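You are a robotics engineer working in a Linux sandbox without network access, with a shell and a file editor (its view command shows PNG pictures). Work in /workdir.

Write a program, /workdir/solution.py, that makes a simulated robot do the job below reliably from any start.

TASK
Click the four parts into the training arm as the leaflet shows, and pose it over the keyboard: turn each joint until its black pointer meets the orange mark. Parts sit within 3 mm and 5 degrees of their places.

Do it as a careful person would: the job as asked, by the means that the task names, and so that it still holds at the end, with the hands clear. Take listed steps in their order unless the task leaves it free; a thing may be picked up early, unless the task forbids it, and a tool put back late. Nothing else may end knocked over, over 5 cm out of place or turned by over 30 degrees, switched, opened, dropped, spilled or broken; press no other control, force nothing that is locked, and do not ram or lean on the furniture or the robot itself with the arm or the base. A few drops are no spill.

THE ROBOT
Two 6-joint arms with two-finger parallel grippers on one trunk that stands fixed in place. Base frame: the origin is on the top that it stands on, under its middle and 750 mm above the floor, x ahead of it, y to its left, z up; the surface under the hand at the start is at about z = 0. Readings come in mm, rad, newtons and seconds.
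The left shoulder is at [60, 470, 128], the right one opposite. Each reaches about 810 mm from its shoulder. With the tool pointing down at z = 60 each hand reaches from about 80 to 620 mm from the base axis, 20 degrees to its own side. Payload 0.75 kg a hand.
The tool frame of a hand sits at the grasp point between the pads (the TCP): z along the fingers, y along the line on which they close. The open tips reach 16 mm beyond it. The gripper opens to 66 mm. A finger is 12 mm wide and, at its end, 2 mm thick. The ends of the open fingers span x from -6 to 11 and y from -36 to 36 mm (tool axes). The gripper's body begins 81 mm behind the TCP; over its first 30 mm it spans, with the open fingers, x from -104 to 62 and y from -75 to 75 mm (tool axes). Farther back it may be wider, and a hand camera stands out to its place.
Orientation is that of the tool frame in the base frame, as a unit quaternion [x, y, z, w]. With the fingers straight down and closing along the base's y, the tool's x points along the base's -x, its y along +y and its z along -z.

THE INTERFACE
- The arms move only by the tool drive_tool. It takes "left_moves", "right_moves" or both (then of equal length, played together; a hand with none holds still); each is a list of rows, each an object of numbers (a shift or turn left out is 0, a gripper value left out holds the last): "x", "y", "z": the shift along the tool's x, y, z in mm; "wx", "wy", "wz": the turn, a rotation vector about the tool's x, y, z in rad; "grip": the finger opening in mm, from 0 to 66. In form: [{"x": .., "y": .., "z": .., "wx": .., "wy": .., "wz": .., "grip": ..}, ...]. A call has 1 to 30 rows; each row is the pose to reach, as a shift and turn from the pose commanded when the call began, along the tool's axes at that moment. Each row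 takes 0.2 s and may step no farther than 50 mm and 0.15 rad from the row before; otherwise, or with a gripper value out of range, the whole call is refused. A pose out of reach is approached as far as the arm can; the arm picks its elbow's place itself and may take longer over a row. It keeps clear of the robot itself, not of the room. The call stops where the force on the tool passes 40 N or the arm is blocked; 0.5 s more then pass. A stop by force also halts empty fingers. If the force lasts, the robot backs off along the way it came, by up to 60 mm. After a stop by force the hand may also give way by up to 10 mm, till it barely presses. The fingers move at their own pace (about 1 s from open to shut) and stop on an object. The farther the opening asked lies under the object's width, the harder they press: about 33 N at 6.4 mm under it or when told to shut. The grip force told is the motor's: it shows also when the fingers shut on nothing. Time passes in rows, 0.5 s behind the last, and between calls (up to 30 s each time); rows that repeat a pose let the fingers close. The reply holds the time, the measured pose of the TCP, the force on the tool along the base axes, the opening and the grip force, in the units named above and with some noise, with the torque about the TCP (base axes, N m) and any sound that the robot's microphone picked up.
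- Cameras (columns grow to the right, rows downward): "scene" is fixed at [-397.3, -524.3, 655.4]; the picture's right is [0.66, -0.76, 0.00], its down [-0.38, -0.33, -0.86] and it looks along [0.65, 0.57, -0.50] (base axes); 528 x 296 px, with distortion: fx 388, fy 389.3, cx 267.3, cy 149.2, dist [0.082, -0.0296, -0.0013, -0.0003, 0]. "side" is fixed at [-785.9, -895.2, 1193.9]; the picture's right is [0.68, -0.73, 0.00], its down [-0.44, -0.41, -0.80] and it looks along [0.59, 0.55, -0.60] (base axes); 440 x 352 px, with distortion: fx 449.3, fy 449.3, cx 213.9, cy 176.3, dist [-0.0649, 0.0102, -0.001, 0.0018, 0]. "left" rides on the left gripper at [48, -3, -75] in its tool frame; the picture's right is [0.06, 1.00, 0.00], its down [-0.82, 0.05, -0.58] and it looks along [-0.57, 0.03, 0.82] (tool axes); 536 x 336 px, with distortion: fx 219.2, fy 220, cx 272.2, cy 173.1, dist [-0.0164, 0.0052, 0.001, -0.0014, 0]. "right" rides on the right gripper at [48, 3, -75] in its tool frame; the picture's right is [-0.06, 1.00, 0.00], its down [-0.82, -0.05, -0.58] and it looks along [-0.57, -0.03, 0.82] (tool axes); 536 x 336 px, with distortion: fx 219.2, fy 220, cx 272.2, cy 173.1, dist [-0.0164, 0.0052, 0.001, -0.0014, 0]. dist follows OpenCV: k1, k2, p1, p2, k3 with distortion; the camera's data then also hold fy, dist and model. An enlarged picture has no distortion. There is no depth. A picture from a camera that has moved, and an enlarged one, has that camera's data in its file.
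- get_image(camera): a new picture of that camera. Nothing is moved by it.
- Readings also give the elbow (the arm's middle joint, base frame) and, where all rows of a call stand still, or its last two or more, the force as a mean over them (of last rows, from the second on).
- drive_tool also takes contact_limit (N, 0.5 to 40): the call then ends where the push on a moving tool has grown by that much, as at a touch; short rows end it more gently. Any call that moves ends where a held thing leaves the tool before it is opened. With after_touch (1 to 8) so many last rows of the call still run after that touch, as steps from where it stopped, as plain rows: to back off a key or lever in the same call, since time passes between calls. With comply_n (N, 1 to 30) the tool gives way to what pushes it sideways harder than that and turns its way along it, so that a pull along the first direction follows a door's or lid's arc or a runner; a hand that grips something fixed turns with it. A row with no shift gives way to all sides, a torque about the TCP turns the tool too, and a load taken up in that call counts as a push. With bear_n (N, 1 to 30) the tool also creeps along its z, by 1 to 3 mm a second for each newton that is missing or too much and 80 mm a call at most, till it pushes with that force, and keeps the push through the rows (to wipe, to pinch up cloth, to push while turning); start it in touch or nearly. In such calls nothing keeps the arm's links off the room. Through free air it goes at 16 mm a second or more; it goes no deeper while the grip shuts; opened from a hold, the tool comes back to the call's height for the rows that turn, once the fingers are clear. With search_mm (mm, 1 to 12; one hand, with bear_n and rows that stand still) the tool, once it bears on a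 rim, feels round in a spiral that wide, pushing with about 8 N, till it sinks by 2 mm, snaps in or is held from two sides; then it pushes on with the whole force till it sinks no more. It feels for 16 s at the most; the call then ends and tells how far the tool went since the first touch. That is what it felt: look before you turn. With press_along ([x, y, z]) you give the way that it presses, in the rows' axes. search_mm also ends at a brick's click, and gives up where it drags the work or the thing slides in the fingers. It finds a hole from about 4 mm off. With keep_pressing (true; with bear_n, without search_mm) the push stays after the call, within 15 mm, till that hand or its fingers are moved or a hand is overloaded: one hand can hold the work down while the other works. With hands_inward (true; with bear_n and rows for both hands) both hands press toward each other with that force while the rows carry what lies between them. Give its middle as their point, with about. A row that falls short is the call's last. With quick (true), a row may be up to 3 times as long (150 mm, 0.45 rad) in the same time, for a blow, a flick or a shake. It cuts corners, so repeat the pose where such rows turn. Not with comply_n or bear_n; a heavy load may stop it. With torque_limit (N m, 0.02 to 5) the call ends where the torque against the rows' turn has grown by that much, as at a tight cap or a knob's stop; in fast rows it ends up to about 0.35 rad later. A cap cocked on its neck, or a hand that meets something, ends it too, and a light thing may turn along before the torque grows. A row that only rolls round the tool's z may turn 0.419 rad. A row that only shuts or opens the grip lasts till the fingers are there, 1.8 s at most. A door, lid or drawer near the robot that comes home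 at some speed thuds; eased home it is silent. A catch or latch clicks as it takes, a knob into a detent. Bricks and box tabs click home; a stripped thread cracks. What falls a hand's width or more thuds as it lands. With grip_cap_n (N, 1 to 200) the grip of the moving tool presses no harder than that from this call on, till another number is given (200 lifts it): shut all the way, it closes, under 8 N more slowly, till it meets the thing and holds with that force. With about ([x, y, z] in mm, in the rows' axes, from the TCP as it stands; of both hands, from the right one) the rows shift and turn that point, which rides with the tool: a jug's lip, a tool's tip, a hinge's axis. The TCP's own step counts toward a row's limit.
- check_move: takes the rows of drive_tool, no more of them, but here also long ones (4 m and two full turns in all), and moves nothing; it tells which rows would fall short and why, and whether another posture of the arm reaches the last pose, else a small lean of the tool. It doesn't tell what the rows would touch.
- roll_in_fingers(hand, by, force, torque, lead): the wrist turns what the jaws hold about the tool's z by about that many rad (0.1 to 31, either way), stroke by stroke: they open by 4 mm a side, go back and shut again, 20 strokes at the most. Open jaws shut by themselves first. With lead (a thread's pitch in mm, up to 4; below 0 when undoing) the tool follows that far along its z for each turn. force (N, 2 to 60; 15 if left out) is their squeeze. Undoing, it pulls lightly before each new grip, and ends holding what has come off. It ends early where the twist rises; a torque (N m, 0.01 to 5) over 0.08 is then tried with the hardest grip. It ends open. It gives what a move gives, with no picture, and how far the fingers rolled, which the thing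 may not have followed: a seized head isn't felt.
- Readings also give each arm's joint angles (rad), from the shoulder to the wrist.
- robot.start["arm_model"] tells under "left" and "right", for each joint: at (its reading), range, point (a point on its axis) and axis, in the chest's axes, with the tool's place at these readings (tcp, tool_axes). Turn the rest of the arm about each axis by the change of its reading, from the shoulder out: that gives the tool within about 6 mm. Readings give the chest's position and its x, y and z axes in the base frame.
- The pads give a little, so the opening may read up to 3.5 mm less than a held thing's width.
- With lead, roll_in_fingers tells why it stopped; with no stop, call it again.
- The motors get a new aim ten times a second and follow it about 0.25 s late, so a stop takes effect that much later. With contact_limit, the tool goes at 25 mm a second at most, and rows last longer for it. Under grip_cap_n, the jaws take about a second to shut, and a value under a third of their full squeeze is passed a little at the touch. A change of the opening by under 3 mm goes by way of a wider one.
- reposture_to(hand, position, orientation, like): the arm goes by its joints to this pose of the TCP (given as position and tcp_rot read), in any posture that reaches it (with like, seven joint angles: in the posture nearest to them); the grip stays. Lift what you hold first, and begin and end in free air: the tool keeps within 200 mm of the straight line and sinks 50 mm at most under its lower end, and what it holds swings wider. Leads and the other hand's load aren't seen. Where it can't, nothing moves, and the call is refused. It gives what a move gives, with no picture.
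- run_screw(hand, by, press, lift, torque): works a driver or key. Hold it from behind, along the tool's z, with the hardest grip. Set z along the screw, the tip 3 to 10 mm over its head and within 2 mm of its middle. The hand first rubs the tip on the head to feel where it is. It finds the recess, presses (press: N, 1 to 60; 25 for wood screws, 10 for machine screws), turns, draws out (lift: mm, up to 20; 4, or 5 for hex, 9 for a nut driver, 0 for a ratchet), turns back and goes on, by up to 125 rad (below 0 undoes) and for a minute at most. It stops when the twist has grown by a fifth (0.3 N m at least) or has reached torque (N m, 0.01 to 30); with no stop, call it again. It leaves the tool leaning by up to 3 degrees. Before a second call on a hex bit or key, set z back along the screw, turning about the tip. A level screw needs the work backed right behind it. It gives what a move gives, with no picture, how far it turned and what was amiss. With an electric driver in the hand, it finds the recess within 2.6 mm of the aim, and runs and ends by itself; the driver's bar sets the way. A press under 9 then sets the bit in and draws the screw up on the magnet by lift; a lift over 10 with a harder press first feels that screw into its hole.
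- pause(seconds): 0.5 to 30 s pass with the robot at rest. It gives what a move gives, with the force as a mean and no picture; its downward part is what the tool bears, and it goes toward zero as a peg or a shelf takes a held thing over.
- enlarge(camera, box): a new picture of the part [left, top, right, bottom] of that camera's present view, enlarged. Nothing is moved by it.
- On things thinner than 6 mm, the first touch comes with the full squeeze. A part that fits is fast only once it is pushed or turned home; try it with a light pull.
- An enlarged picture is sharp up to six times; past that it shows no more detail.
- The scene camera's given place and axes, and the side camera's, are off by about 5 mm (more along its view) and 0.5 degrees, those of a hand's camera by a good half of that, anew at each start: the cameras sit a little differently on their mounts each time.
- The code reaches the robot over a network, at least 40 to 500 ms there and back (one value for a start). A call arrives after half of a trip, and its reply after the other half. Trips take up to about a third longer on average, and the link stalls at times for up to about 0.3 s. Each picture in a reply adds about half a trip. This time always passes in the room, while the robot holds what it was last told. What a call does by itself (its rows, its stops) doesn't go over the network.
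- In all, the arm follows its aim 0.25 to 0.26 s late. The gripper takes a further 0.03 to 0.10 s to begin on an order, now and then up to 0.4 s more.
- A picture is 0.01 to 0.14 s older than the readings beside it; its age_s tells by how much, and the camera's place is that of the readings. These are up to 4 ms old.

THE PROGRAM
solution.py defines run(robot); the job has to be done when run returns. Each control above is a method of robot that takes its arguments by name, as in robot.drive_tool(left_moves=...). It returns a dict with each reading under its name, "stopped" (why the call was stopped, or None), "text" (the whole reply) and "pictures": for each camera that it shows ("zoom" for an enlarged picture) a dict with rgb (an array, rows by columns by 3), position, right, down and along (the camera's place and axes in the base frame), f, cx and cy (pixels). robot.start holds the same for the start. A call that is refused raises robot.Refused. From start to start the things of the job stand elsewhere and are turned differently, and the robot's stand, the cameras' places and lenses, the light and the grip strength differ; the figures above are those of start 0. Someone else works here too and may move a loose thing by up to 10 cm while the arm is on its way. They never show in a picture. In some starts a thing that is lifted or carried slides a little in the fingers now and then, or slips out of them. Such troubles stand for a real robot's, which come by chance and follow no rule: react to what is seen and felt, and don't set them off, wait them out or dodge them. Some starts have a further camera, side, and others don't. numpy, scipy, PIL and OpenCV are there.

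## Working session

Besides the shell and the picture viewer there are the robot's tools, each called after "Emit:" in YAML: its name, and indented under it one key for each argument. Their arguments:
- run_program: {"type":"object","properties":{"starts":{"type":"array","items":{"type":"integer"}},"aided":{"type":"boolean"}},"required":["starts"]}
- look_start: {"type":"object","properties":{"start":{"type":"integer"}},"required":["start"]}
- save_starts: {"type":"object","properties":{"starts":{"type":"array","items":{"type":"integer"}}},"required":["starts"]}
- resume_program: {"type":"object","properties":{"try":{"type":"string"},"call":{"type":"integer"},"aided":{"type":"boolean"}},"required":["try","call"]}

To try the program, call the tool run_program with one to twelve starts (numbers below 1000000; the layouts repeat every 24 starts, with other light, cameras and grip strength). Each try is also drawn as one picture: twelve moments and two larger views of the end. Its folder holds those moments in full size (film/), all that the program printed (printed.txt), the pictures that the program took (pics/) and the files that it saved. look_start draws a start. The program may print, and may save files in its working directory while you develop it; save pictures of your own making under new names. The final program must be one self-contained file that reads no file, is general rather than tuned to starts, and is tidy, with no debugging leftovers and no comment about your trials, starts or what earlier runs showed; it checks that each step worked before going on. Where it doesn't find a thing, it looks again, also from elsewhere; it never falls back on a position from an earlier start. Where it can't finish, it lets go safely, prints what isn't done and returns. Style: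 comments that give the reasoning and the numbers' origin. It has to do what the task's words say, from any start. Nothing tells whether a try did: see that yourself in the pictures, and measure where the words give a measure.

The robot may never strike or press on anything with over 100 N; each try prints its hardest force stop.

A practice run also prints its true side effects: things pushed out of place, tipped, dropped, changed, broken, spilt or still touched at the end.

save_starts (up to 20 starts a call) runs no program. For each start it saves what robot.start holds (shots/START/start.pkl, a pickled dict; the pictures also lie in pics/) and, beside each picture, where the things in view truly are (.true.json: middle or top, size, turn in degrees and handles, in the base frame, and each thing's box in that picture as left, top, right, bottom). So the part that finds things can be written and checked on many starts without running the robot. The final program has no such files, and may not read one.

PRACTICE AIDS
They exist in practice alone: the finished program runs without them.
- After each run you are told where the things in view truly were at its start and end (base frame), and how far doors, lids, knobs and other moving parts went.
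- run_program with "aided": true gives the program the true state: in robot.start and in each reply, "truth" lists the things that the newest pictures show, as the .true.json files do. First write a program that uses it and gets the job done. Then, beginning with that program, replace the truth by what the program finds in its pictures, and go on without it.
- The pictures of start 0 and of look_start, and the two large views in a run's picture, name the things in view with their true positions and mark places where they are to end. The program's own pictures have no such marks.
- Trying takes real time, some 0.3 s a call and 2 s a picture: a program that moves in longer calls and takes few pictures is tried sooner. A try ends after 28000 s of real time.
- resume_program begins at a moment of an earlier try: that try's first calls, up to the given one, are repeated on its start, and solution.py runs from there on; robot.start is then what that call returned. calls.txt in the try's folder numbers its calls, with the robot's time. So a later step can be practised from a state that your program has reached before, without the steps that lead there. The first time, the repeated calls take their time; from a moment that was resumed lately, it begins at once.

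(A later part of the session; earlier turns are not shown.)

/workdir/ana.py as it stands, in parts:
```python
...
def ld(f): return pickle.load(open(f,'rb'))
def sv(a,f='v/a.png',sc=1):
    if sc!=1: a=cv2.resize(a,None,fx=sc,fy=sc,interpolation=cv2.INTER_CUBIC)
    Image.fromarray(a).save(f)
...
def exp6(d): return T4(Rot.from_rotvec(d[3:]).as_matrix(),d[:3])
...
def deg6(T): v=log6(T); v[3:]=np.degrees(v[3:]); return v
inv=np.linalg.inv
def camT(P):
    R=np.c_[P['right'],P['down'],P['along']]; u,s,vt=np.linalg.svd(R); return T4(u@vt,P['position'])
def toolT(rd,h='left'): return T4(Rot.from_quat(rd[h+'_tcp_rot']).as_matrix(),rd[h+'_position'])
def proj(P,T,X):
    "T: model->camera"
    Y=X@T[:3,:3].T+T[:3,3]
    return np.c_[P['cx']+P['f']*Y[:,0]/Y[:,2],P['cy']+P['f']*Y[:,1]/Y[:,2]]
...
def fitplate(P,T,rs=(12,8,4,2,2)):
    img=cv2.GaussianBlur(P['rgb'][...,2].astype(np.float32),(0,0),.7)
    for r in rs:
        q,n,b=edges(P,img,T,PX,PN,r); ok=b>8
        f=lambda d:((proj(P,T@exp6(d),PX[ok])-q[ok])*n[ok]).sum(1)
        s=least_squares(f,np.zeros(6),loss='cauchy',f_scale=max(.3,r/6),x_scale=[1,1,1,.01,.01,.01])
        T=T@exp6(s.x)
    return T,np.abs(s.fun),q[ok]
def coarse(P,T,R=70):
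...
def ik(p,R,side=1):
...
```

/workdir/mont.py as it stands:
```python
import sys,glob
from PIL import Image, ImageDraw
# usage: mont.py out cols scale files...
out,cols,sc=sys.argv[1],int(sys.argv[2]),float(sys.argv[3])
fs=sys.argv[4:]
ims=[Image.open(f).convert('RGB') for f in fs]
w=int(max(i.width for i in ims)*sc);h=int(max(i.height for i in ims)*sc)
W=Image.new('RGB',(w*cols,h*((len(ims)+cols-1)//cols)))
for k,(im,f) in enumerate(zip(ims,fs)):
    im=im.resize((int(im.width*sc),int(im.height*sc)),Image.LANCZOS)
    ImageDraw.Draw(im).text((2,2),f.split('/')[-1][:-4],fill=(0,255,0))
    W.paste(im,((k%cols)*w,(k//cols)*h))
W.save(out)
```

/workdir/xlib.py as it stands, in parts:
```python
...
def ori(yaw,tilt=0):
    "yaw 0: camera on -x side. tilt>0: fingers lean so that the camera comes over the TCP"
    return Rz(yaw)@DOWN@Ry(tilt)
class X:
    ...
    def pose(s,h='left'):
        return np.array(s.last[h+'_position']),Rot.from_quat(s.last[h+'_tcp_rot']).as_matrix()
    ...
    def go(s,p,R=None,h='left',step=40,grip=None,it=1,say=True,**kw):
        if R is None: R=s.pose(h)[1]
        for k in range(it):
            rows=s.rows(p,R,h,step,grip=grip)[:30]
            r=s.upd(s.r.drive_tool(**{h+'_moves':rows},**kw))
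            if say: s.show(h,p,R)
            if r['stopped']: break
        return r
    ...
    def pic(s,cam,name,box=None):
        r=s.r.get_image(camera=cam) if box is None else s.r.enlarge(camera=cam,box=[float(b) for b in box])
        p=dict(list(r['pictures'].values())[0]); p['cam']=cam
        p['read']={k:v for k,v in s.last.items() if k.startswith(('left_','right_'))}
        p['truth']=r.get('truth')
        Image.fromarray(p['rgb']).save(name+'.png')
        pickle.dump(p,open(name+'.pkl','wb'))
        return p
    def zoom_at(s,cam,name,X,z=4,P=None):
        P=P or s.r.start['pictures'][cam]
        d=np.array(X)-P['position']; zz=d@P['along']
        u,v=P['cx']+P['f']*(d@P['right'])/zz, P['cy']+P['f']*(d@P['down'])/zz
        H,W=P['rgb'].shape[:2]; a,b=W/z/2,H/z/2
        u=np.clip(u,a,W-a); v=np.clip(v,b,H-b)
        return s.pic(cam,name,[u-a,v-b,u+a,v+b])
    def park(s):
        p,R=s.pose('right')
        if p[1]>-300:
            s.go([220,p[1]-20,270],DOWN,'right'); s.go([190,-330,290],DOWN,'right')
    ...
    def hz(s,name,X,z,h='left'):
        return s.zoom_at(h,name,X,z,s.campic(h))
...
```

View /workdir/v/a.png

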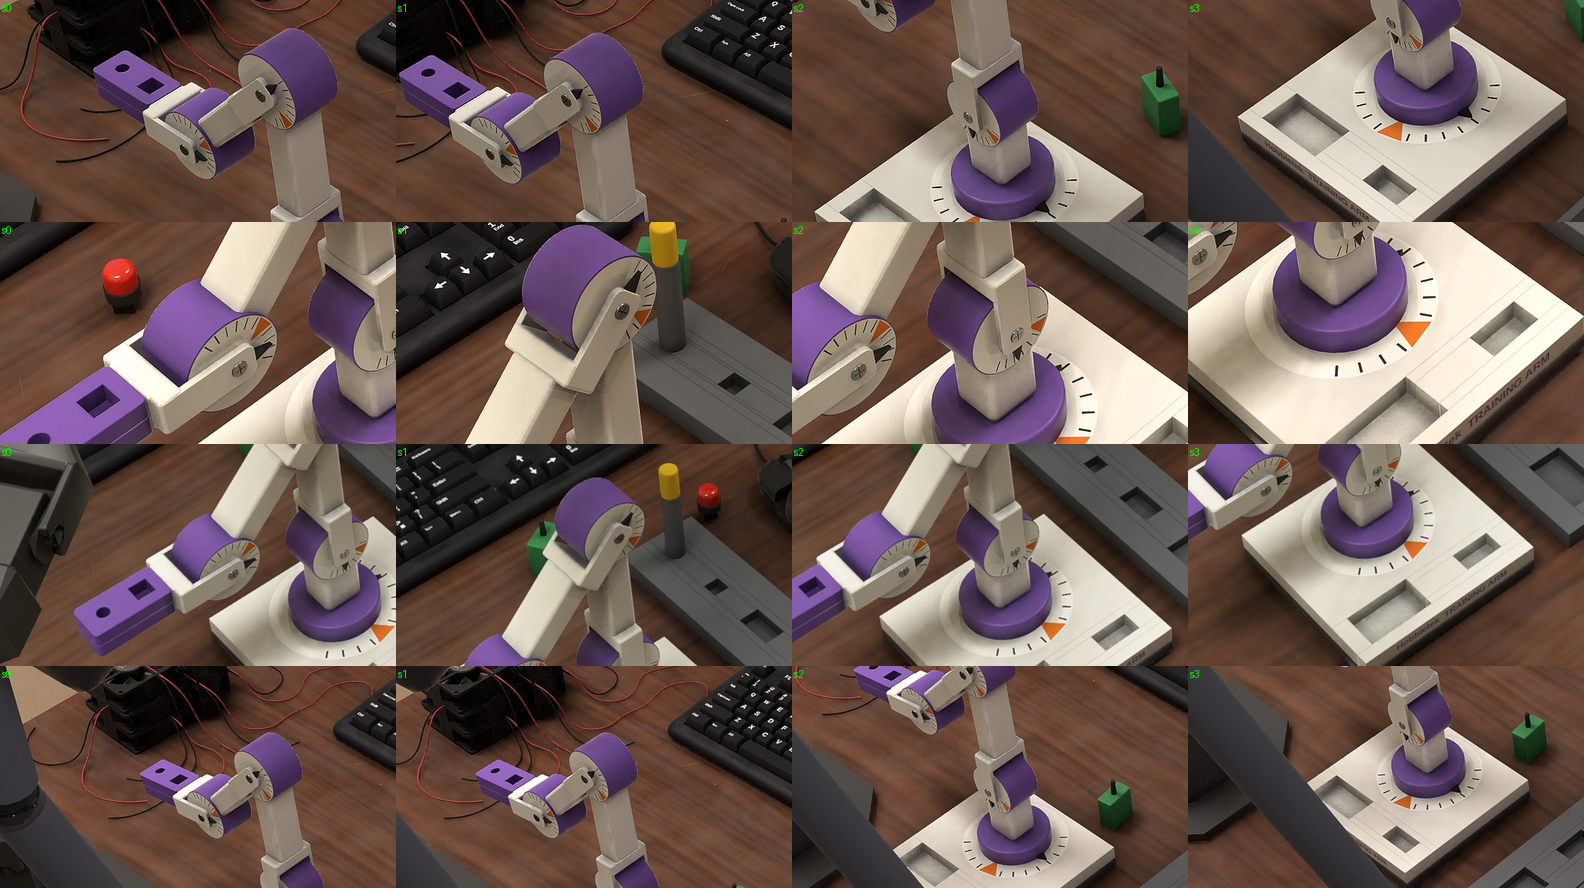

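```bash
cd /workdir; cat >> ana.py <<'E'
def jac(T,side=1):
    "twists of the six joints at the TCP, world axes"
    q,e,w=ik(T[:3,3],T[:3,:3],side); S=np.array([60,470*side,128.]); head=-side*q[0]
    y=np.array([-np.sin(head),np.cos(head),0]); f=(w-e)/np.linalg.norm(w-e); z=T[:3,2]
    k=np.cross(f,z); k/=np.linalg.norm(k)
    J=[]
    for a,p in [(np.array([0,0,1.]),S),(y,S),(y,e),(f,w),(k,w),(z,w)]: J.append(np.r_[np.cross(a,T[:3,3]-p),a])
    return np.array(J).T,e,w
E
cat > a2.py <<'E'
from ana import *
D=ld('err.pkl')
for run,L in D.items():
    A=[];b=[]
    for rd,tool,toolt,n in L:
        e=np.r_[toolt[:3,3]-tool[:3,3],Rot.from_matrix(toolt[:3,:3]@tool[:3,:3].T).as_rotvec()]
        if np.linalg.norm(e[:3])>25: continue
        J,el,w=jac(tool); R=tool[:3,:3]; B=np.zeros((6,6));B[:3,:3]=R;B[3:,3:]=R
        A.append(np.c_[J,B,np.eye(6)[:,:2]]); b.append(e)
    A=np.array(A);b=np.array(b)
    Wt=np.array([1,1,1,200,200,200.])
    sig=np.r_[[.04]*6,3,3,3,.005,.005,.005,.5,.5]
    AA=np.vstack([(A*Wt[None,:,None]).reshape(-1,A.shape[2]),np.diag(.5/sig)]); bb=np.r_[(b*Wt).ravel(),np.zeros(len(sig))]
    x=np.linalg.lstsq(AA,bb,rcond=None)[0]; r=b-A@x; r[:,3:]=np.degrees(r[:,3:])
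    print(run,'joints',np.degrees(x[:6]),'mount',x[6:9],np.degrees(x[9:12]),x[12:],'\n   rms',np.sqrt((r**2).mean(0)),'max',np.abs(r).max(0))
E
python3 a2.py
```

```text
007_start0 joints [ 0.38  0.06  0.65 -0.46  0.5  -0.41] mount [ 4.74  2.94 -3.21] [-0.09  0.08 -0.01] [ 0.18 -1.84] 
   rms [0.98 0.77 1.42 0.21 0.24 0.09] max [2.04 1.99 2.2  0.48 0.46 0.23]
008_start3 joints [-0.55  0.23 -0.04 -0.7  -1.08 -1.31] mount [ 0.08  0.86 -1.73] [ 0.53  0.22 -0.02] [-3.17 -0.47] 
   rms [1.13 1.24 1.12 0.27 0.26 0.08] max [1.87 2.08 2.19 0.49 0.49 0.17]
008_start12 joints [-0.83  0.36 -0.23  1.3  -0.1  -2.75] mount [-1.02  2.02  2.84] [ 0.27  0.06 -0.04] [-1.28 -1.73] 
   rms [1.08 1.02 1.02 0.24 0.21 0.06] max [1.84 1.94 2.04 0.47 0.46 0.14]
008_start16 joints [-0.99  0.92 -0.1   3.3   1.76 -1.17] mount [-1.78  1.74 -2.44] [ 0.04  0.04 -0.02] [ 1.22 -3.21] 
   rms [1.38 1.35 1.64 0.22 0.31 0.17] max [2.08 2.28 3.2  0.49 0.51 0.42]
008_start22 joints [-0.27  0.24  0.7   1.86  0.97  1.51] mount [-2.43  0.84 -0.94] [-0.1   0.08  0.02] [ 2.27 -2.3 ] 
   rms [1.1  0.95 1.03 0.17 0.18 0.07] max [2.46 1.75 2.03 0.37 0.44 0.17]
```

```bash
cd /workdir; cat >> xlib.py <<'E'
def T4(R=np.eye(3),p=(0,0,0)):
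    T=np.eye(4);T[:3,:3]=R;T[:3,3]=p;return T
def jac(T,side=1):
    q,e,w=ik(T[:3,3],T[:3,:3],side); S=np.array([60,470*side,128.]); head=-side*q[0]
    y=np.array([-np.sin(head),np.cos(head),0]); f=(w-e)/np.linalg.norm(w-e); z=T[:3,2]
    k=np.cross(f,z); k/=np.linalg.norm(k)
    return np.array([np.r_[np.cross(a,T[:3,3]-p),a] for a,p in [(np.array([0,0,1.]),S),(y,S),(y,e),(f,w),(k,w),(z,w)]]).T
DQ=np.radians([0.38,0.06,0.65,-0.46,0.5,-0.41])
def toread(p,R):
    e=jac(T4(R,p))@DQ; return np.array(p)-e[:3]-[0.18,-1.84,0],Rot.from_rotvec(-e[3:]).as_matrix()@R
def tgo(x,p,R,**kw):
    p,R=toread(np.array(p,float),R); return x.go(p,R,**kw)
def tr(r,*names):
    for t in r.get('truth') or []:
        if any(n in t['name'] for n in names): print('   ',t['name'],t['centre'],{k:t[k] for k in ('yaw','tilt','now') if k in t})
E
cat > e1.py <<'E'
def run(robot):
    x=X(robot)
    x.park()
    C=robot.start['pictures']['scene']['position']
    p=np.array([300,300,300.])
    for name,yaw in [('gx',49.8),('gy',139.8-180)]:
        # side-on to the scene camera
        tgo(x,p,ori(yaw),it=2,say=False)
        x.zoom_at('scene',name+'a',p+[0,0,30],6); x.zoom_at('scene',name+'b',p+[0,0,100],3)
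    x.pic('left','f66',[120,70,420,258])
    for g in (50,30,15,0):
        x.go(x.pose()[0],grip=g,say=False); x.r.pause(seconds=.5)
        x.pic('left','f%02d'%g,[170,100,370,226])
    x.zoom_at('scene','gc',p+[0,0,30],6)
    tgo(x,p,ori(49.8),it=2,say=False)
    x.zoom_at('scene','gd',p+[0,0,30],6)
    tgo(x,[200,370,310],ori(-180,0),it=1,say=False,grip=66)
    tgo(x,[150,370,220],ori(-180,10),it=2,say=False)
    x.hz('h0',[192,350,155],2.5); x.pic('left','h0w',[0,0,536,336])
    tgo(x,[150,370,320],ori(-180,0),it=1,say=False)
    tgo(x,[330,150,320],ori(-180,0),it=1,say=False)
    tgo(x,[360,110,150],ori(-180,20),it=2,say=False)
    x.hz('lamp',[366,90,16],4);x.hz('radio',[282,144,25],3);x.hz('sty',[307,53,80],1.5)
    for n,P in [('slamp',[366,90,16]),('sradio',[282,144,25]),('sbat',[152,-51,18])]: x.zoom_at('scene',n,P,8)
    print('\n'*3000)
E
cat xlib.py e1.py > solution.py
```

```text
(no output)
```

Emit:
run_program:
  starts: [0]

```text
start 0: the program ran to its end; ended at 46 s after 42 calls; force stops 0; side effects: none; picture: runs/009_start0/film.png
truly, at the start (base frame, mm): battery pack middle [152.0, -51.0, 18.0], turned -7.0 degrees; radio receiver middle [282.0, 144.0, 25.0], turned 177.0 degrees; signal lamp middle [366.0, 90.0, 16.0], turned 40.0 degrees; stylus middle [307.0, 53.0, 63.0], turned 2.0 degrees; usb stick middle [372.0, -192.0, 154.0], turned -177.0 degrees; training arm elbow middle [192.0, 274.0, 166.0], turned to 45.0 degrees (shut -75.0, open 45.0); training arm wrist middle [192.0, 348.0, 145.0], turned to -45.0 degrees (shut -75.0, open 75.0); training arm shoulder middle [192.0, 210.0, 196.0], turned to 0.0 degrees (shut -30.0, open 75.0); left mouse button middle [322.0, -44.0, 23.0], slid to -0.0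 (shut 0.0, open 1.0); scroll wheel middle [325.0, -59.0, 22.0], turned to -0.0 degrees (shut 0.0, open 360.0); right mouse button middle [318.0, -73.0, 23.0], slid to -0.0 (shut 0.0, open 1.0); disc tray middle [451.0, -214.0, 262.0], slid to 0.0 (shut 0.0, open 130.0); mouse middle [295.0, -55.0, 18.0], turned -98.0 degrees; keypad point key middle [469.0, 21.0, 20.0], slid to -0.0 (shut 0.0, open 4.0); keypad enter key middle [479.0, 2.0, 21.0], slid to -0.0 (shut 0.0, open 4.0); keypad zero key middle [468.0, 49.0, 20.0], slid to -0.0 (shut 0.0, open 4.0)
truly, at the end (base frame, mm): battery pack middle [152.0, -51.0, 18.0], turned -7.0 degrees; radio receiver middle [282.0, 144.0, 25.0], turned 177.0 degrees; signal lamp middle [366.0, 90.0, 16.0], turned 40.0 degrees; stylus middle [307.0, 53.0, 63.0], turned 2.0 degrees; training arm elbow middle [192.0, 274.0, 166.0], turned to 45.0 degrees (shut -75.0, open 45.0); training arm wrist middle [192.0, 348.0, 145.0], turned to -45.0 degrees (shut -75.0, open 75.0); training arm shoulder middle [192.0, 210.0, 196.0], turned to 0.0 degrees (shut -30.0, open 75.0); eject button middle [388.0, -222.0, 255.0], slid to -0.0 (shut 0.0, open 1.0); training arm leaflet middle [265.0, -285.0, 115.0], turned -90.0 degrees; training arm turret middle [192.0, 210.0, 68.0], turned to 90.0 degrees (shut -45.0, open 135.0); disc tray middle [451.0, -214.0, 262.0], slid to 0.0 (shut 0.0, open 130.0); training arm middle [170.0, 210.0, 13.0], turned -90.0 degrees; fan lead middle [328.0, 488.0, 19.0]; fan lead middle [285.0, 512.0, 20.0]; usb stick middle [330.0, -441.0, 8.0], turned -22.0 degrees; fan lead middle [324.0, 506.0, 6.0]
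truly, parts that move: training arm elbow turns from -75 (shut) to 45 (open) degrees: 45 at the start, 45 to 45 on the way, 45 at the end; training arm wrist turns from -75 (shut) to 75 (open) degrees: -45 at the start, -45 to -45 on the way, -45 at the end; training arm shoulder turns from -30 (shut) to 75 (open) degrees: 0 at the start, 0 to 0 on the way, 0 at the end; left mouse button slides from 0 (shut) to 1 (open) mm: -0 at the start, -0 to -0 on the way, -0 at the end; scroll wheel turns from 0 (shut) to 360 (open) degrees: -0 at the start, -0 to -0 on the way, -0 at the end; right mouse button slides from 0 (shut) to 1 (open) mm: -0 at the start, -0 to -0 on the way, -0 at the end; disc tray slides from 0 (shut) to 130 (open) mm: 0 at the start, 0 to 0 on the way, 0 at the end; keypad point key slides from 0 (shut) to 4 (open) mm: -0 at the start, -0 to -0 on the way, -0 at the end
```

```bash
cd /workdir; d=runs/009_start0; python3 mont.py v/a.png 3 1 $d/gxa.png $d/gya.png $d/gc.png $d/gxb.png $d/gyb.png $d/gd.png $d/f66.png $d/f30.png $d/f00.png $d/h0.png $d/lamp.png $d/sty.png $d/slamp.png $d/sradio.png $d/sbat.png
```

```text
(no output)
```

View /workdir/v/a.png

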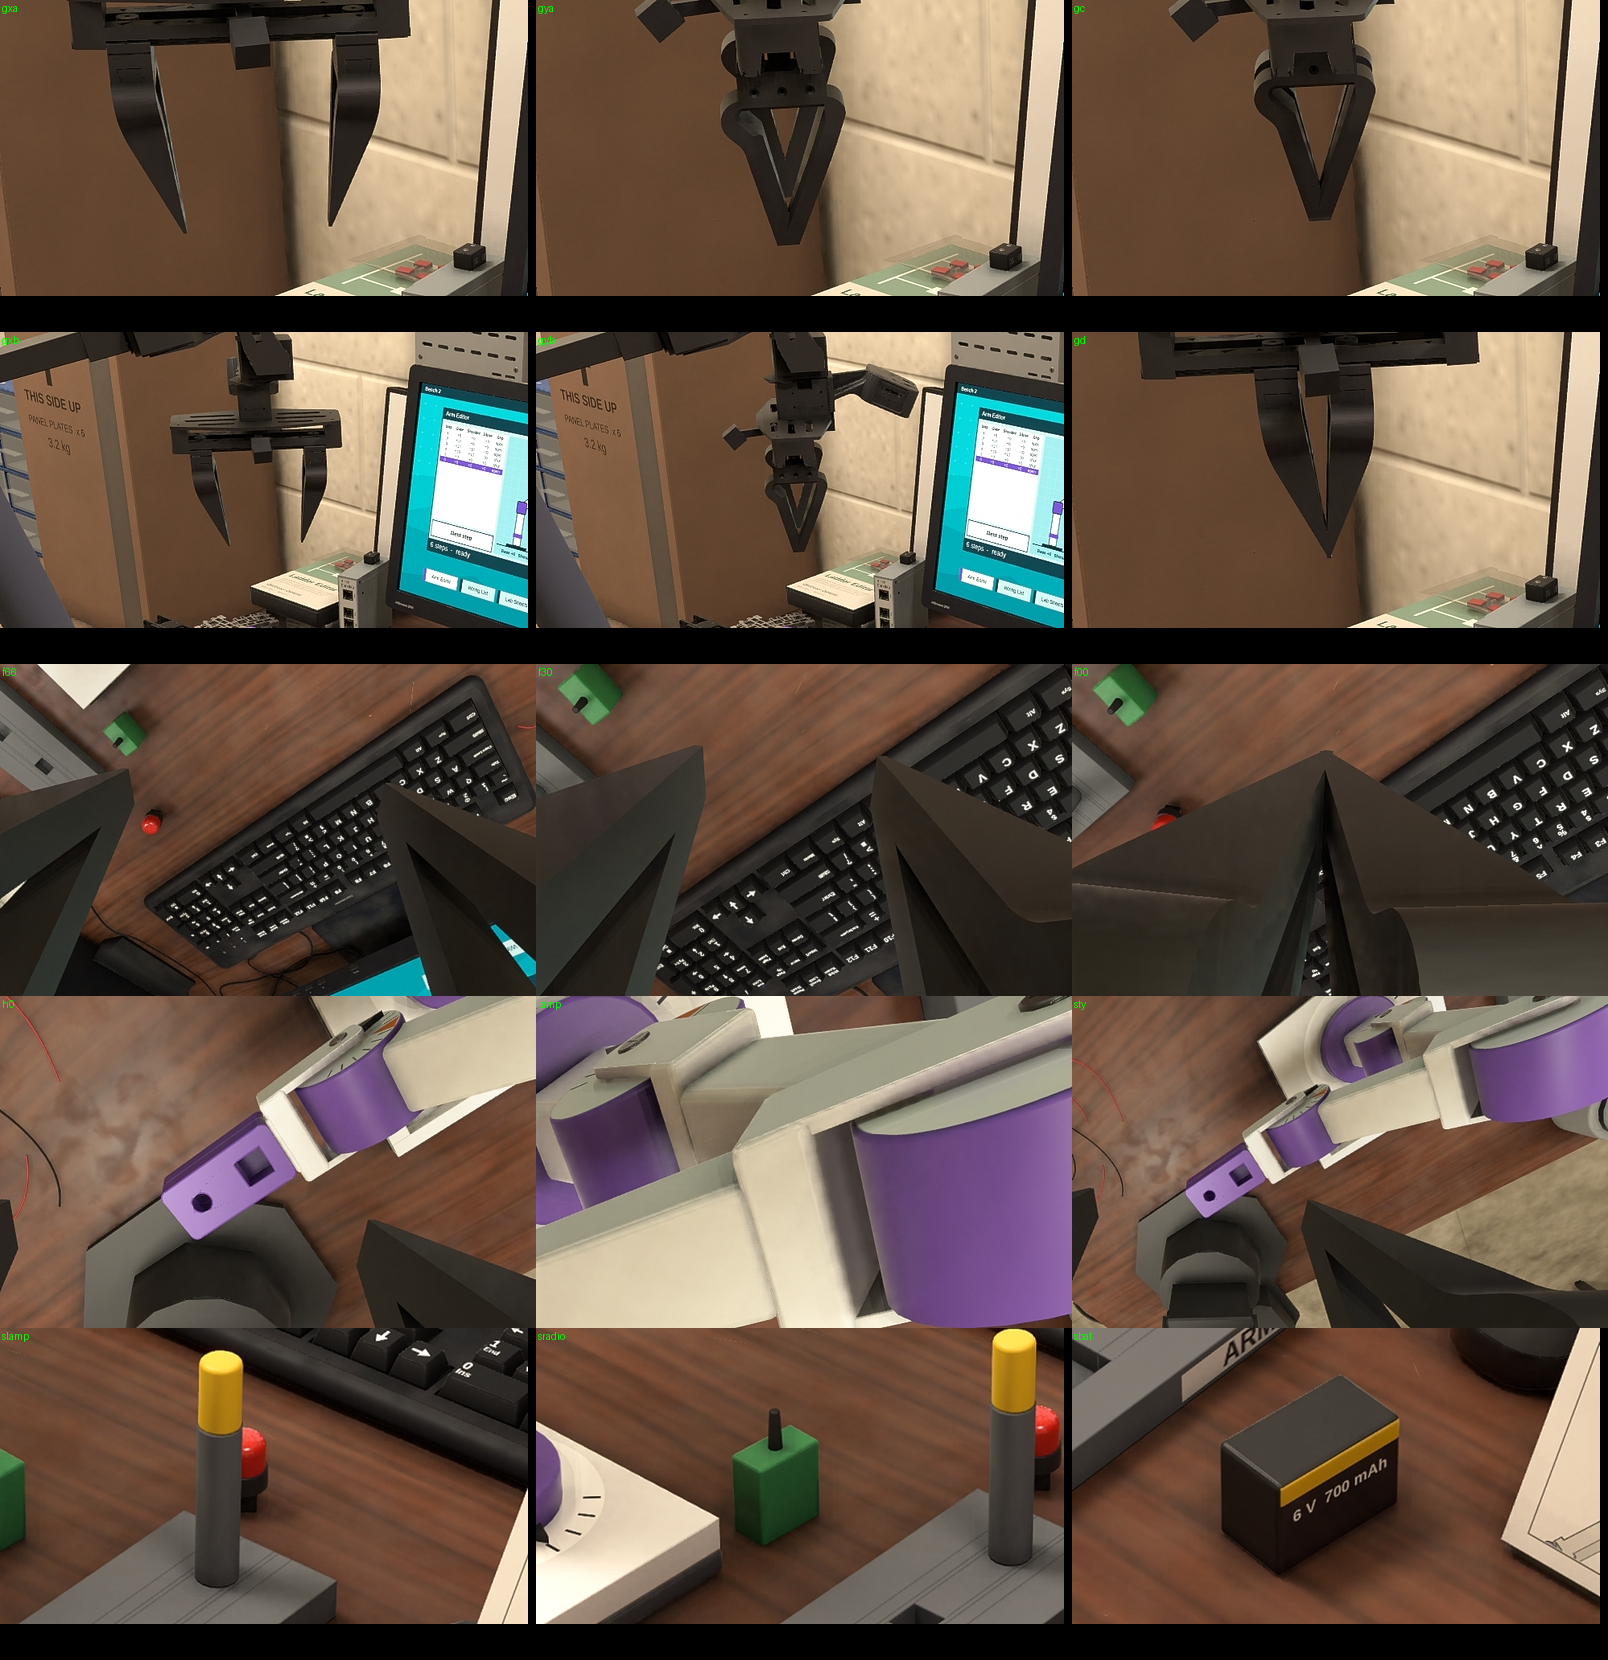

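```bash
cd /workdir; cat > ov.py <<'E'
from ana import *
def R_(ax,a): return T4(Rot.from_euler(ax,a,degrees=True).as_matrix())
def P_(*p): return T4(p=p)
def frames(W,a):
    t=W@P_(22,0,0)@R_('z',a[0]); s=t@P_(0,0,100)@R_('y',a[1]-90); e=s@P_(130,0,0)@R_('y',90+a[2]); w=e@P_(120,0,0)@R_('y',a[3])
    return t,s,e,w
def box(T,x0,x1,hy,z0,z1):
    c=np.array([[x,y,z] for x in (x0,x1) for y in (-hy,hy) for z in (z0,z1)],float)
    return [c[[i,j]]@T[:3,:3].T+T[:3,3] for i in range(8) for j in range(i) if bin(i^j).count('1')==1]
def circ(T,c,r,ax):
    a=np.linspace(0,2*np.pi,49); X=np.zeros((49,3)); i,j=[k for k in range(3) if k!=ax]; X[:,i]=r*np.cos(a);X[:,j]=r*np.sin(a)
    return [(X+c)@T[:3,:3].T+T[:3,3]]
def model(W,a,G):
    t,s,e,w=frames(W,a); L=[]
    L+=box(W,-75,75,75,8,26)
    L+=circ(t,[0,0,G['dz']],G['dr'],2)+circ(t,[0,0,27],G['dr'],2)+box(t,-G['c'],G['c'],G['cy'],G['dz'],75)
    for F,r,h in ((s,G['r1'],G['h1']),(e,G['r2'],G['h2']),(w,G['r3'],G['h3'])):
        L+=circ(F,[0,h,0],r,1)+circ(F,[0,-h,0],r,1)
        L+=box(F,r+G['y0'],r+G['y1'],h+G['fy'],-G['fz'],G['fz'])
    L+=box(s,45,105,G['uy'],-G['uz'],G['uz'])+box(e,45,98,G['ey'],-G['ez'],G['ez'])
    L+=box(w,G['b0'],G['b1'],G['by'],-G['bz'],G['bz'])+circ(w,[G['hx'],0,G['bz']],G['hr'],2)+box(w,G['sx']-G['s'],G['sx']+G['s'],G['s'],G['bz'],G['bz'])
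    return L
def draw(P,C,L,sc=2):
    im=cv2.resize(P['rgb'],None,fx=sc,fy=sc,interpolation=cv2.INTER_CUBIC)
    for X in L:
        u=(proj(P,inv(C),X)+.5)*sc-.5
        cv2.polylines(im,[np.int32(u*16)],False,(0,255,0),1,cv2.LINE_AA,4)
    return im
def scene_cam(run,y0):
    P=ld('runs/%s/s3.pkl'%run); W=T4(p=[170,y0,0]); C=camT(P)
    T=coarse(P,inv(C)@W); return C,T,W,P
G=dict(dz=42,dr=32,c=15,cy=15,r1=27,h1=20,r2=27,h2=20,r3=25,h3=17,y0=3,y1=13,fy=5,fz=14,uy=15,uz=15,ey=13,ez=12,b0=38,b1=100,by=16,bz=10,hx=85,hr=5,sx=57,s=6.5)
E
python3 - <<'E'
from ov import *
W=T4(p=[170,210,0]); a=[90,0,45,-45]
ims=[]
for k in (9,10):
    P=ld('runs/007_start0/z%02d.pkl'%k); T,res,q=fitplate(P,coarse(P,inv(camT(P))@W)); C=W@inv(T)
    ims.append(draw(P,C,model(W,a,G),1.5)[:498])
# hand views by calibration
def calC(P):
    tool=toolT(P['read']); J=jac(tool)[0]; e=J@np.radians([0.38,0.06,0.65,-0.46,0.5,-0.41]); t=T4(Rot.from_rotvec(e[3:]).as_matrix()@tool[:3,:3],tool[:3,3]+e[:3]+[.18,-1.84,0])
    return t@exp6([4.74,2.94,-3.21,0,0,0])@inv(tool)@camT(P)
for n in ('h0','sty'):
    P=ld('runs/009_start0/%s.pkl'%n); ims.append(draw(P,calC(P),model(W,a,G),1.5)[:498])
for n in ('s0','s2'):
    P=ld('runs/008_start12/%s.pkl'%n); im=draw(P,camT(P),model(W,a,G),1.52); ims.append(np.pad(im,((0,498-im.shape[0]),(0,804-im.shape[1]),(0,0))))
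sv(np.vstack([np.hstack(ims[i:i+2]) for i in (0,2,4)]))
E
```

```text
(no output)
```

View /workdir/v/a.png

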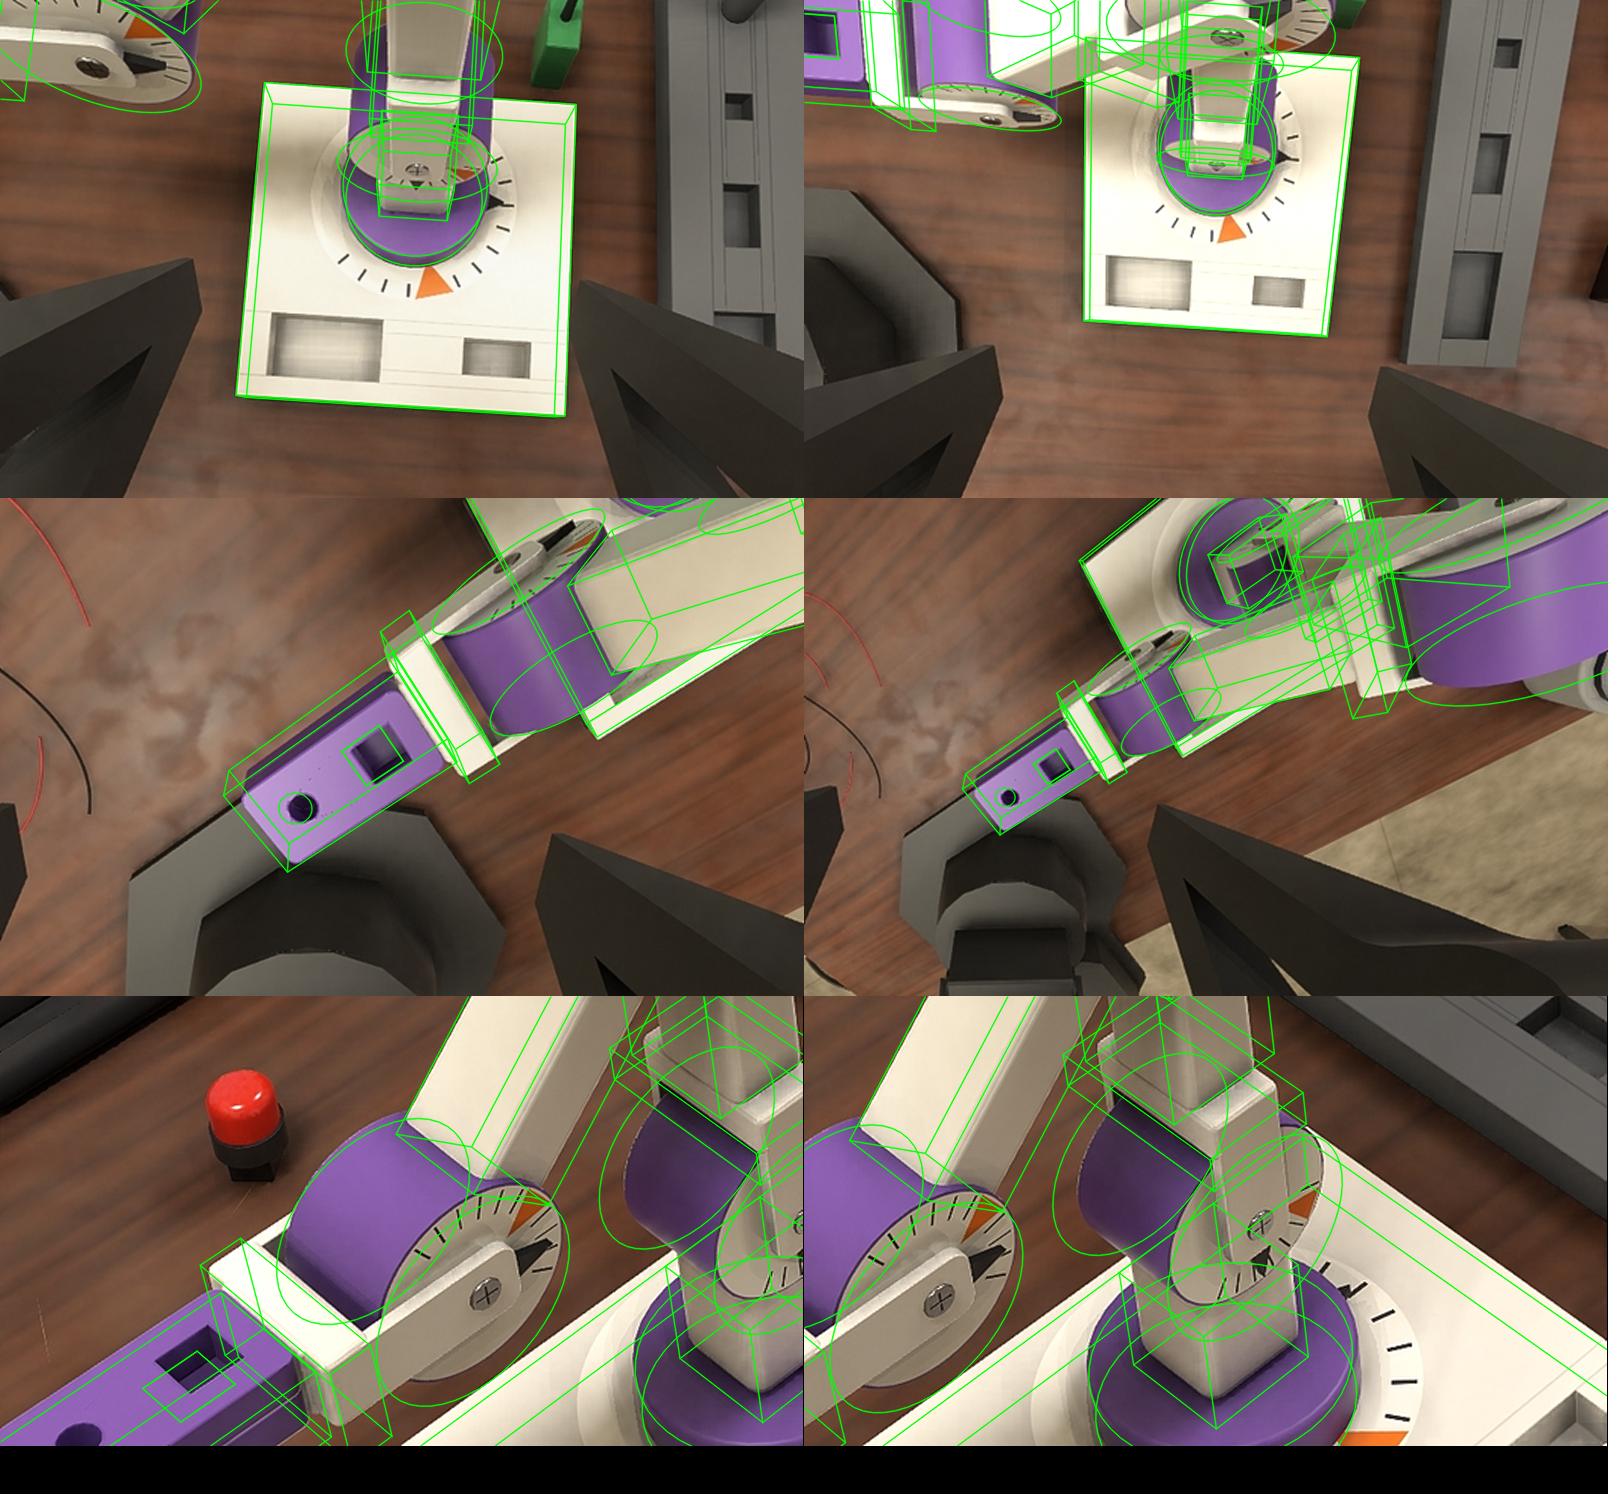

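```bash
mkdir -p /workdir/src; cd /workdir/src; cat > 10_geom.py <<'E'
import cv2
import numpy as np
from scipy.optimize import least_squares
from scipy.spatial.transform import Rotation

inv, norm = np.linalg.inv, np.linalg.norm


class Stuck(Exception):
    """A step that can't be done or can't be confirmed."""


# ---------------------------------------------------------------------------------------------
# Geometry. Poses are 4 x 4 matrices, lengths are mm.
# ---------------------------------------------------------------------------------------------

def frame(axes=np.eye(3), origin=(0, 0, 0)):
    T = np.eye(4)
    T[:3, :3], T[:3, 3] = axes, origin
    return T


def shift(x=0., y=0., z=0.):
    return frame(origin=(x, y, z))


def turn(axis, degrees):
    c, s = np.cos(np.radians(degrees)), np.sin(np.radians(degrees))
    i, j = {"x": (1, 2), "y": (2, 0), "z": (0, 1)}[axis]
    T = np.eye(4)
    T[i, i], T[i, j], T[j, i], T[j, j] = c, -s, s, c
    return T


def screw(six):
    """The pose for a shift and a rotation vector (rad)."""
    return frame(cv2.Rodrigues(np.array(six[3:], float))[0], six[:3])


def unscrew(T):
    return np.r_[T[:3, 3], Rotation.from_matrix(T[:3, :3]).as_rotvec()]


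def apply(T, points):
    return np.asarray(points, float) @ T[:3, :3].T + T[:3, 3]


def between(A, B, share):
    return A @ screw(unscrew(inv(A) @ B) * share)


def apart(A, B):
    """How far two poses are from each other: mm and degrees."""
    d = unscrew(inv(A) @ B)
    return norm(d[:3]), np.degrees(norm(d[3:]))


def heading(T):
    return np.degrees(np.arctan2(T[1, 0], T[0, 0]))


def pointing(point, yaw, lean=0.):
    """A tool pose, fingers down. The camera is on the side that `yaw` points away from; a positive
    lean swings it over the fingertips (at 30 degrees it looks straight down on them)."""
    return shift(*point) @ turn("z", yaw) @ turn("y", 180 + lean)
E
cat > 20_arm.py <<'E'


# ---------------------------------------------------------------------------------------------
# The robot's arms: kinematics, and their bulk as a set of balls.
# Joint order: heading of the arm, shoulder, elbow, forearm roll, wrist bend, tool roll.
# ---------------------------------------------------------------------------------------------

UPPER_ARM, FOREARM, WRIST_TO_TCP = 305.9, 300., 200.    # from robot.start["arm_model"]
CRANK = np.arctan2(60, 300)                             # the upper arm is bent forward by 60 mm
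# The joints' ranges, less room for the error of the readings. The wrist stays bent, away from
# its singular pose, and the elbow stays short of straight.
JOINT_LOW = np.array([-2.9, -1.7, .42, -2.9, .3, -2.93])
JOINT_HIGH = np.array([2.9, 1.15, 2.9, 2.9, 2.1, 2.93])
FLANGE = np.array([[0, 0, 1.], [0, 1, 0], [-1, 0, 0]])  # tool axes in the last link's axes


def forward(joints, shoulder):
    """Tool poses, elbows and wrists for rows of joint angles."""
    q = np.atleast_2d(joints)
    out = np.c_[np.cos(q[:, 0]), np.sin(q[:, 0]), np.zeros(len(q))]
    lean = (q[:, 1] + CRANK)[:, None]
    elbow = shoulder + UPPER_ARM * (np.sin(lean) * out + np.cos(lean) * [0, 0, 1])
    fore = Rotation.from_euler("ZY", np.c_[q[:, 0], q[:, 1] + q[:, 2] - np.pi / 2]).as_matrix()
    wrist = elbow + FOREARM * fore[:, :, 0]
    T = np.tile(np.eye(4), (len(q), 1, 1))
    T[:, :3, :3] = fore @ Rotation.from_euler("XYX", q[:, 3:]).as_matrix() @ FLANGE
    T[:, :3, 3] = wrist + WRIST_TO_TCP * T[:, :3, 2]
    return T, elbow, wrist


def inverse(poses, shoulder):
    """Joint angles, elbow up, for tool poses. Out of reach, the arm comes out straight."""
    T = np.reshape(poses, (-1, 4, 4))
    d = T[:, :3, 3] - WRIST_TO_TCP * T[:, :3, 2] - shoulder
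    head, flat = np.arctan2(d[:, 1], d[:, 0]), np.hypot(d[:, 0], d[:, 1])
    far = np.clip(norm(d, axis=1), 20, UPPER_ARM + FOREARM)
    spread = (UPPER_ARM ** 2 + far ** 2 - FOREARM ** 2) / (2 * UPPER_ARM * far)
    lean = np.arctan2(flat, d[:, 2]) - np.arccos(np.clip(spread, -1, 1))
    dip = np.arctan2(UPPER_ARM * np.cos(lean) - d[:, 2], flat - UPPER_ARM * np.sin(lean))
    fore = Rotation.from_euler("ZY", np.c_[head, dip]).as_matrix()
    G = fore.transpose(0, 2, 1) @ T[:, :3, :3] @ FLANGE.T
    return np.c_[head, lean - CRANK, dip - lean + CRANK + np.pi / 2,
                 np.arctan2(G[:, 1, 0], -G[:, 2, 0]), np.arccos(np.clip(G[:, 0, 0], -1, 1)),
                 np.arctan2(G[:, 0, 1], G[:, 0, 2])]


def in_range(joints):
    return np.all((joints > JOINT_LOW) & (joints < JOINT_HIGH), axis=-1)


def gripper_balls(opening):
    """Rows of x, y, z, radius in tool axes. A finger is a V that widens by 0.35 mm a side and
    thickens by 0.47 mm for each mm from its tip. The other balls are 4 mm fatter than the part."""
    balls = []
    for side in (-1, 1):
        for back in (3, 9, 17, 27, 40, 56, 74):
            r = min(1.5 + .235 * back, 15)
            for edge in (-1, 1):
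                balls.append((edge * max(5 + .35 * back - r, 3), side * (opening / 2 + r - .5), 16 - back, r))
        balls += [(x, side * y, -97, 25) for x in (-7, 7) for y in (20, 42, 62)]    # the rail
    balls += [(40, 0, -90, 15), (57, 0, -86, 18),                                   # the camera
              (-48, 0, -135, 22), (-86, 0, -131, 33),                               # its bracket
              (-5, 0, -135, 34), (0, 0, -168, 34), (0, 0, -200, 36)]                # the motors
    return np.array(balls, float)


class Solid:
    """A box, or with `drum` a cylinder along its y, that the arms keep clear of."""

    def __init__(self, name, pose, low, high, drum=False):
        low, high = np.array(low, float), np.array(high, float)
        self.name, self.drum, self.half = name, drum, (high - low) / 2
        self.pose = pose @ shift(*(low + high) / 2)

    def distance(self, points):
        local = np.abs((points - self.pose[:3, 3]) @ self.pose[:3, :3])
        if self.drum:
            local[..., 0], local[..., 2] = np.hypot(local[..., 0], local[..., 2]), 0
        over = local - self.half
        return norm(np.maximum(over, 0), axis=-1) + np.minimum(over.max(axis=-1), 0)


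def clearance(joints, shoulder, tool_balls, solids):
    """For each row of joint angles, the gap between the arm and the nearest solid."""
    T, elbow, wrist = forward(joints, shoulder)
    tool = tool_balls[:, :3] @ T[:, :3, :3].transpose(0, 2, 1) + T[:, None, :3, 3]
    along = np.linspace(0, 1, 8)[:-1, None]
    links = [a[:, None] + along * (b - a)[:, None] for a, b in ((shoulder[None], elbow), (elbow, wrist))]
    points = np.concatenate([tool] + links, axis=1)
    radii = np.r_[tool_balls[:, 3], [34] * 7, 40, [34] * 6]
    return np.min([(solid.distance(points) - radii).min(axis=1) for solid in solids], axis=0)


JOINT_REACH = np.array([450, 450, 400, 200, 220, 110.])     # mm of the hand's way for one rad


def joint_line(a, b, step):
    count = int(norm((b - a) * JOINT_REACH) / step) + 1
    return a + np.linspace(0, 1, count + 1)[1:, None] * (b - a)


def find_way(start, goal, gap_of, rng):
    """Corners of a free way in joint space, by two growing trees. It keeps 25 mm from everything,
    or less if it must; near its ends it keeps what those have."""
    ends = np.array([start, goal])
    end_gaps = gap_of(ends) - 2

    def free(a, b, margin):
        q = joint_line(a, b, 12)
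        way = norm((q[:, None] - ends) * JOINT_REACH, axis=2)
        return np.all(gap_of(q) >= np.minimum(margin, (end_gaps + .08 * way).min(axis=1)))

    for margin in (25, 15, 8):
        if free(start, goal, margin):
            return [start, goal]
        trees = [[[start]], [[goal]]]
        for tries in range(500):
            grow, other = trees[tries % 2], trees[1 - tries % 2]
            aim = start + rng.random() * (goal - start) + rng.normal(size=6) * [.3, .4, .4, .3, .4, .6]
            aim = np.clip(aim, JOINT_LOW, JOINT_HIGH)
            stem = min(grow, key=lambda way: norm((way[-1] - aim) * JOINT_REACH))
            aim = stem[-1] + (aim - stem[-1]) * min(1, 160 / norm((aim - stem[-1]) * JOINT_REACH))
            if not free(stem[-1], aim, margin):
                continue
            grow.append(stem + [aim])
            meet = min(other, key=lambda way: norm((way[-1] - aim) * JOINT_REACH))
            if free(aim, meet[-1], margin):
                way = (grow[-1] + meet[::-1])[::-1 if tries % 2 else 1]
                corners = [way[0]]
                while len(way) > 1:
                    skip = next(k for k in range(len(way) - 1, 0, -1) if k == 1 or free(way[0], way[k], margin))
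                    way = way[skip:]
                    corners.append(way[0])
                return corners
    return None
E
cd ..; cat > t.py <<'E'
exec(open('src/10_geom.py').read()+open('src/20_arm.py').read())
import pickle,glob
np.set_printoptions(precision=2,suppress=True,linewidth=160)
for s in [0,1,2,8,17]:
    d=pickle.load(open(f'shots/{s}/start.pkl','rb'))
    for h in ('left','right'):
        S=np.array(d['arm_model'][h]['point'][1])+d['chest position']
        T=frame(Rotation.from_quat(d[h+'_tcp_rot']).as_matrix(),d[h+'_position']); q=inverse(T,S)
        P=d['pictures'][h]; C=frame(np.c_[P['right'],P['down'],P['along']],P['position'])
        print(S,q[0],np.delete(d[h+'_joint angles'],2),np.round(apart(forward(q,S)[0][0],T),4),(inv(T)@C)[:3,3],np.degrees(unscrew(inv(T)@C)[3:]))
E
python3 t.py
```

```text
[ 60.  470.2 127.7] [-0.52 -0.17  1.62 -0.    1.71 -0.52] [ 0.52 -0.17  1.62  0.    1.71  0.52] [0. 0.] [ 47.4   -3.18 -75.68] [-28.13 -26.47  83.59]
[  60.  -469.8  127.7] [ 0.98  0.69  0.57 -0.    1.91  0.97] [0.98 0.69 0.56 0.   1.91 0.97] [0. 0.] [ 47.39   2.82 -75.2 ] [-26.84 -28.61  90.28]
[ 60.  470.  128.1] [-0.41 -0.37  1.63 -0.    1.9  -0.41] [ 0.41 -0.37  1.63  0.    1.9   0.41] [0. 0.] [ 47.27  -3.35 -75.77] [-28.12 -26.44  83.77]
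[  60.  -470.   128.1] [-0.   -0.07  1.74 -0.    1.49  0.01] [-0.   -0.07  1.74 -0.    1.49  0.  ] [0. 0.] [ 47.49   2.38 -75.38] [-26.99 -28.62  90.16]
[ 59.9 470.  128.2] [-0.44 -0.35  1.59 -0.    1.91 -0.44] [ 0.44 -0.34  1.59  0.    1.91  0.44] [0. 0.] [ 47.37  -2.64 -75.96] [-28.16 -26.4   83.59]
[  59.9 -470.   128.2] [ 1.11  0.62  0.69 -0.    1.86  1.1 ] [1.11 0.62 0.69 0.   1.86 1.1 ] [0. 0.] [ 45.82   2.59 -73.81] [-26.92 -28.41  90.12]
[ 60.  470.  128.1] [-0.66 -0.05  1.5  -0.    1.71 -0.66] [ 0.66 -0.05  1.5   0.    1.71  0.66] [0. 0.] [ 47.7   -2.97 -75.69] [-28.14 -26.2   83.55]
[  60.  -470.   128.1] [ 1.09  0.55  0.73 -0.    1.89  1.09] [1.09 0.55 0.73 0.   1.89 1.09] [0. 0.] [ 48.03   2.97 -75.4 ] [-26.91 -28.37  90.15]
[ 60.1 470.  127.8] [-0.62 -0.26  1.52 -0.    1.9  -0.62] [ 0.62 -0.26  1.52  0.    1.9   0.62] [0. 0.] [ 47.56  -2.59 -75.76] [-28.08 -26.34  83.65]
[  60.1 -470.   127.8] [-0.   -0.07  1.73  0.    1.49  0.  ] [-0.   -0.07  1.73  0.    1.49  0.  ] [0. 0.] [ 47.74   3.22 -75.26] [-26.87 -28.49  90.15]
```

```bash
cd /workdir; python3 - <<'E'
from ana import *
for run in ['007_start0','008_start3','008_start12','008_start16','008_start22']:
    L=np.array([deg6(inv(toolT(P['read']))@camT(P)) for P in map(ld,sorted(glob.glob('runs/%s/z??.pkl'%run)))])
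    print(run,L.mean(0),L.std(0))
P=ld('runs/007_start0/w06.pkl');Q=ld('runs/007_start0/z06.pkl');print(deg6(inv(camT(P))@camT(Q)),P['age_s'])
for h in ('left','right'):
    L=np.array([deg6(inv(toolT(d,h))@camT(d['pictures'][h])) for d in map(ld,glob.glob('shots/*/start.pkl'))]); print(h,L.mean(0),L.std(0))
E
```

```text
007_start0 [ 47.6   -2.91 -75.52 -28.07 -26.41  83.69] [0.44 0.34 0.4  0.13 0.12 0.11]
008_start3 [ 47.82  -2.92 -75.74 -28.08 -26.46  83.74] [0.47 0.35 0.63 0.13 0.13 0.11]
008_start12 [ 47.79  -2.96 -75.83 -28.07 -26.46  83.7 ] [0.6  0.55 0.55 0.17 0.2  0.12]
008_start16 [ 47.78  -2.67 -75.51 -28.11 -26.44  83.59] [0.39 0.5  0.53 0.17 0.13 0.15]
008_start22 [ 47.8   -2.98 -75.75 -27.99 -26.44  83.65] [0.47 0.51 0.57 0.14 0.15 0.12]
[-0.   -0.01  0.1   0.01 -0.01  0.01] 0.127
left [ 47.56  -2.76 -75.77 -28.1  -26.44  83.63] [0.34 0.3  0.17 0.07 0.1  0.06]
right [ 47.35   2.91 -75.2  -26.87 -28.51  90.21] [0.54 0.28 0.49 0.07 0.1  0.07]
```

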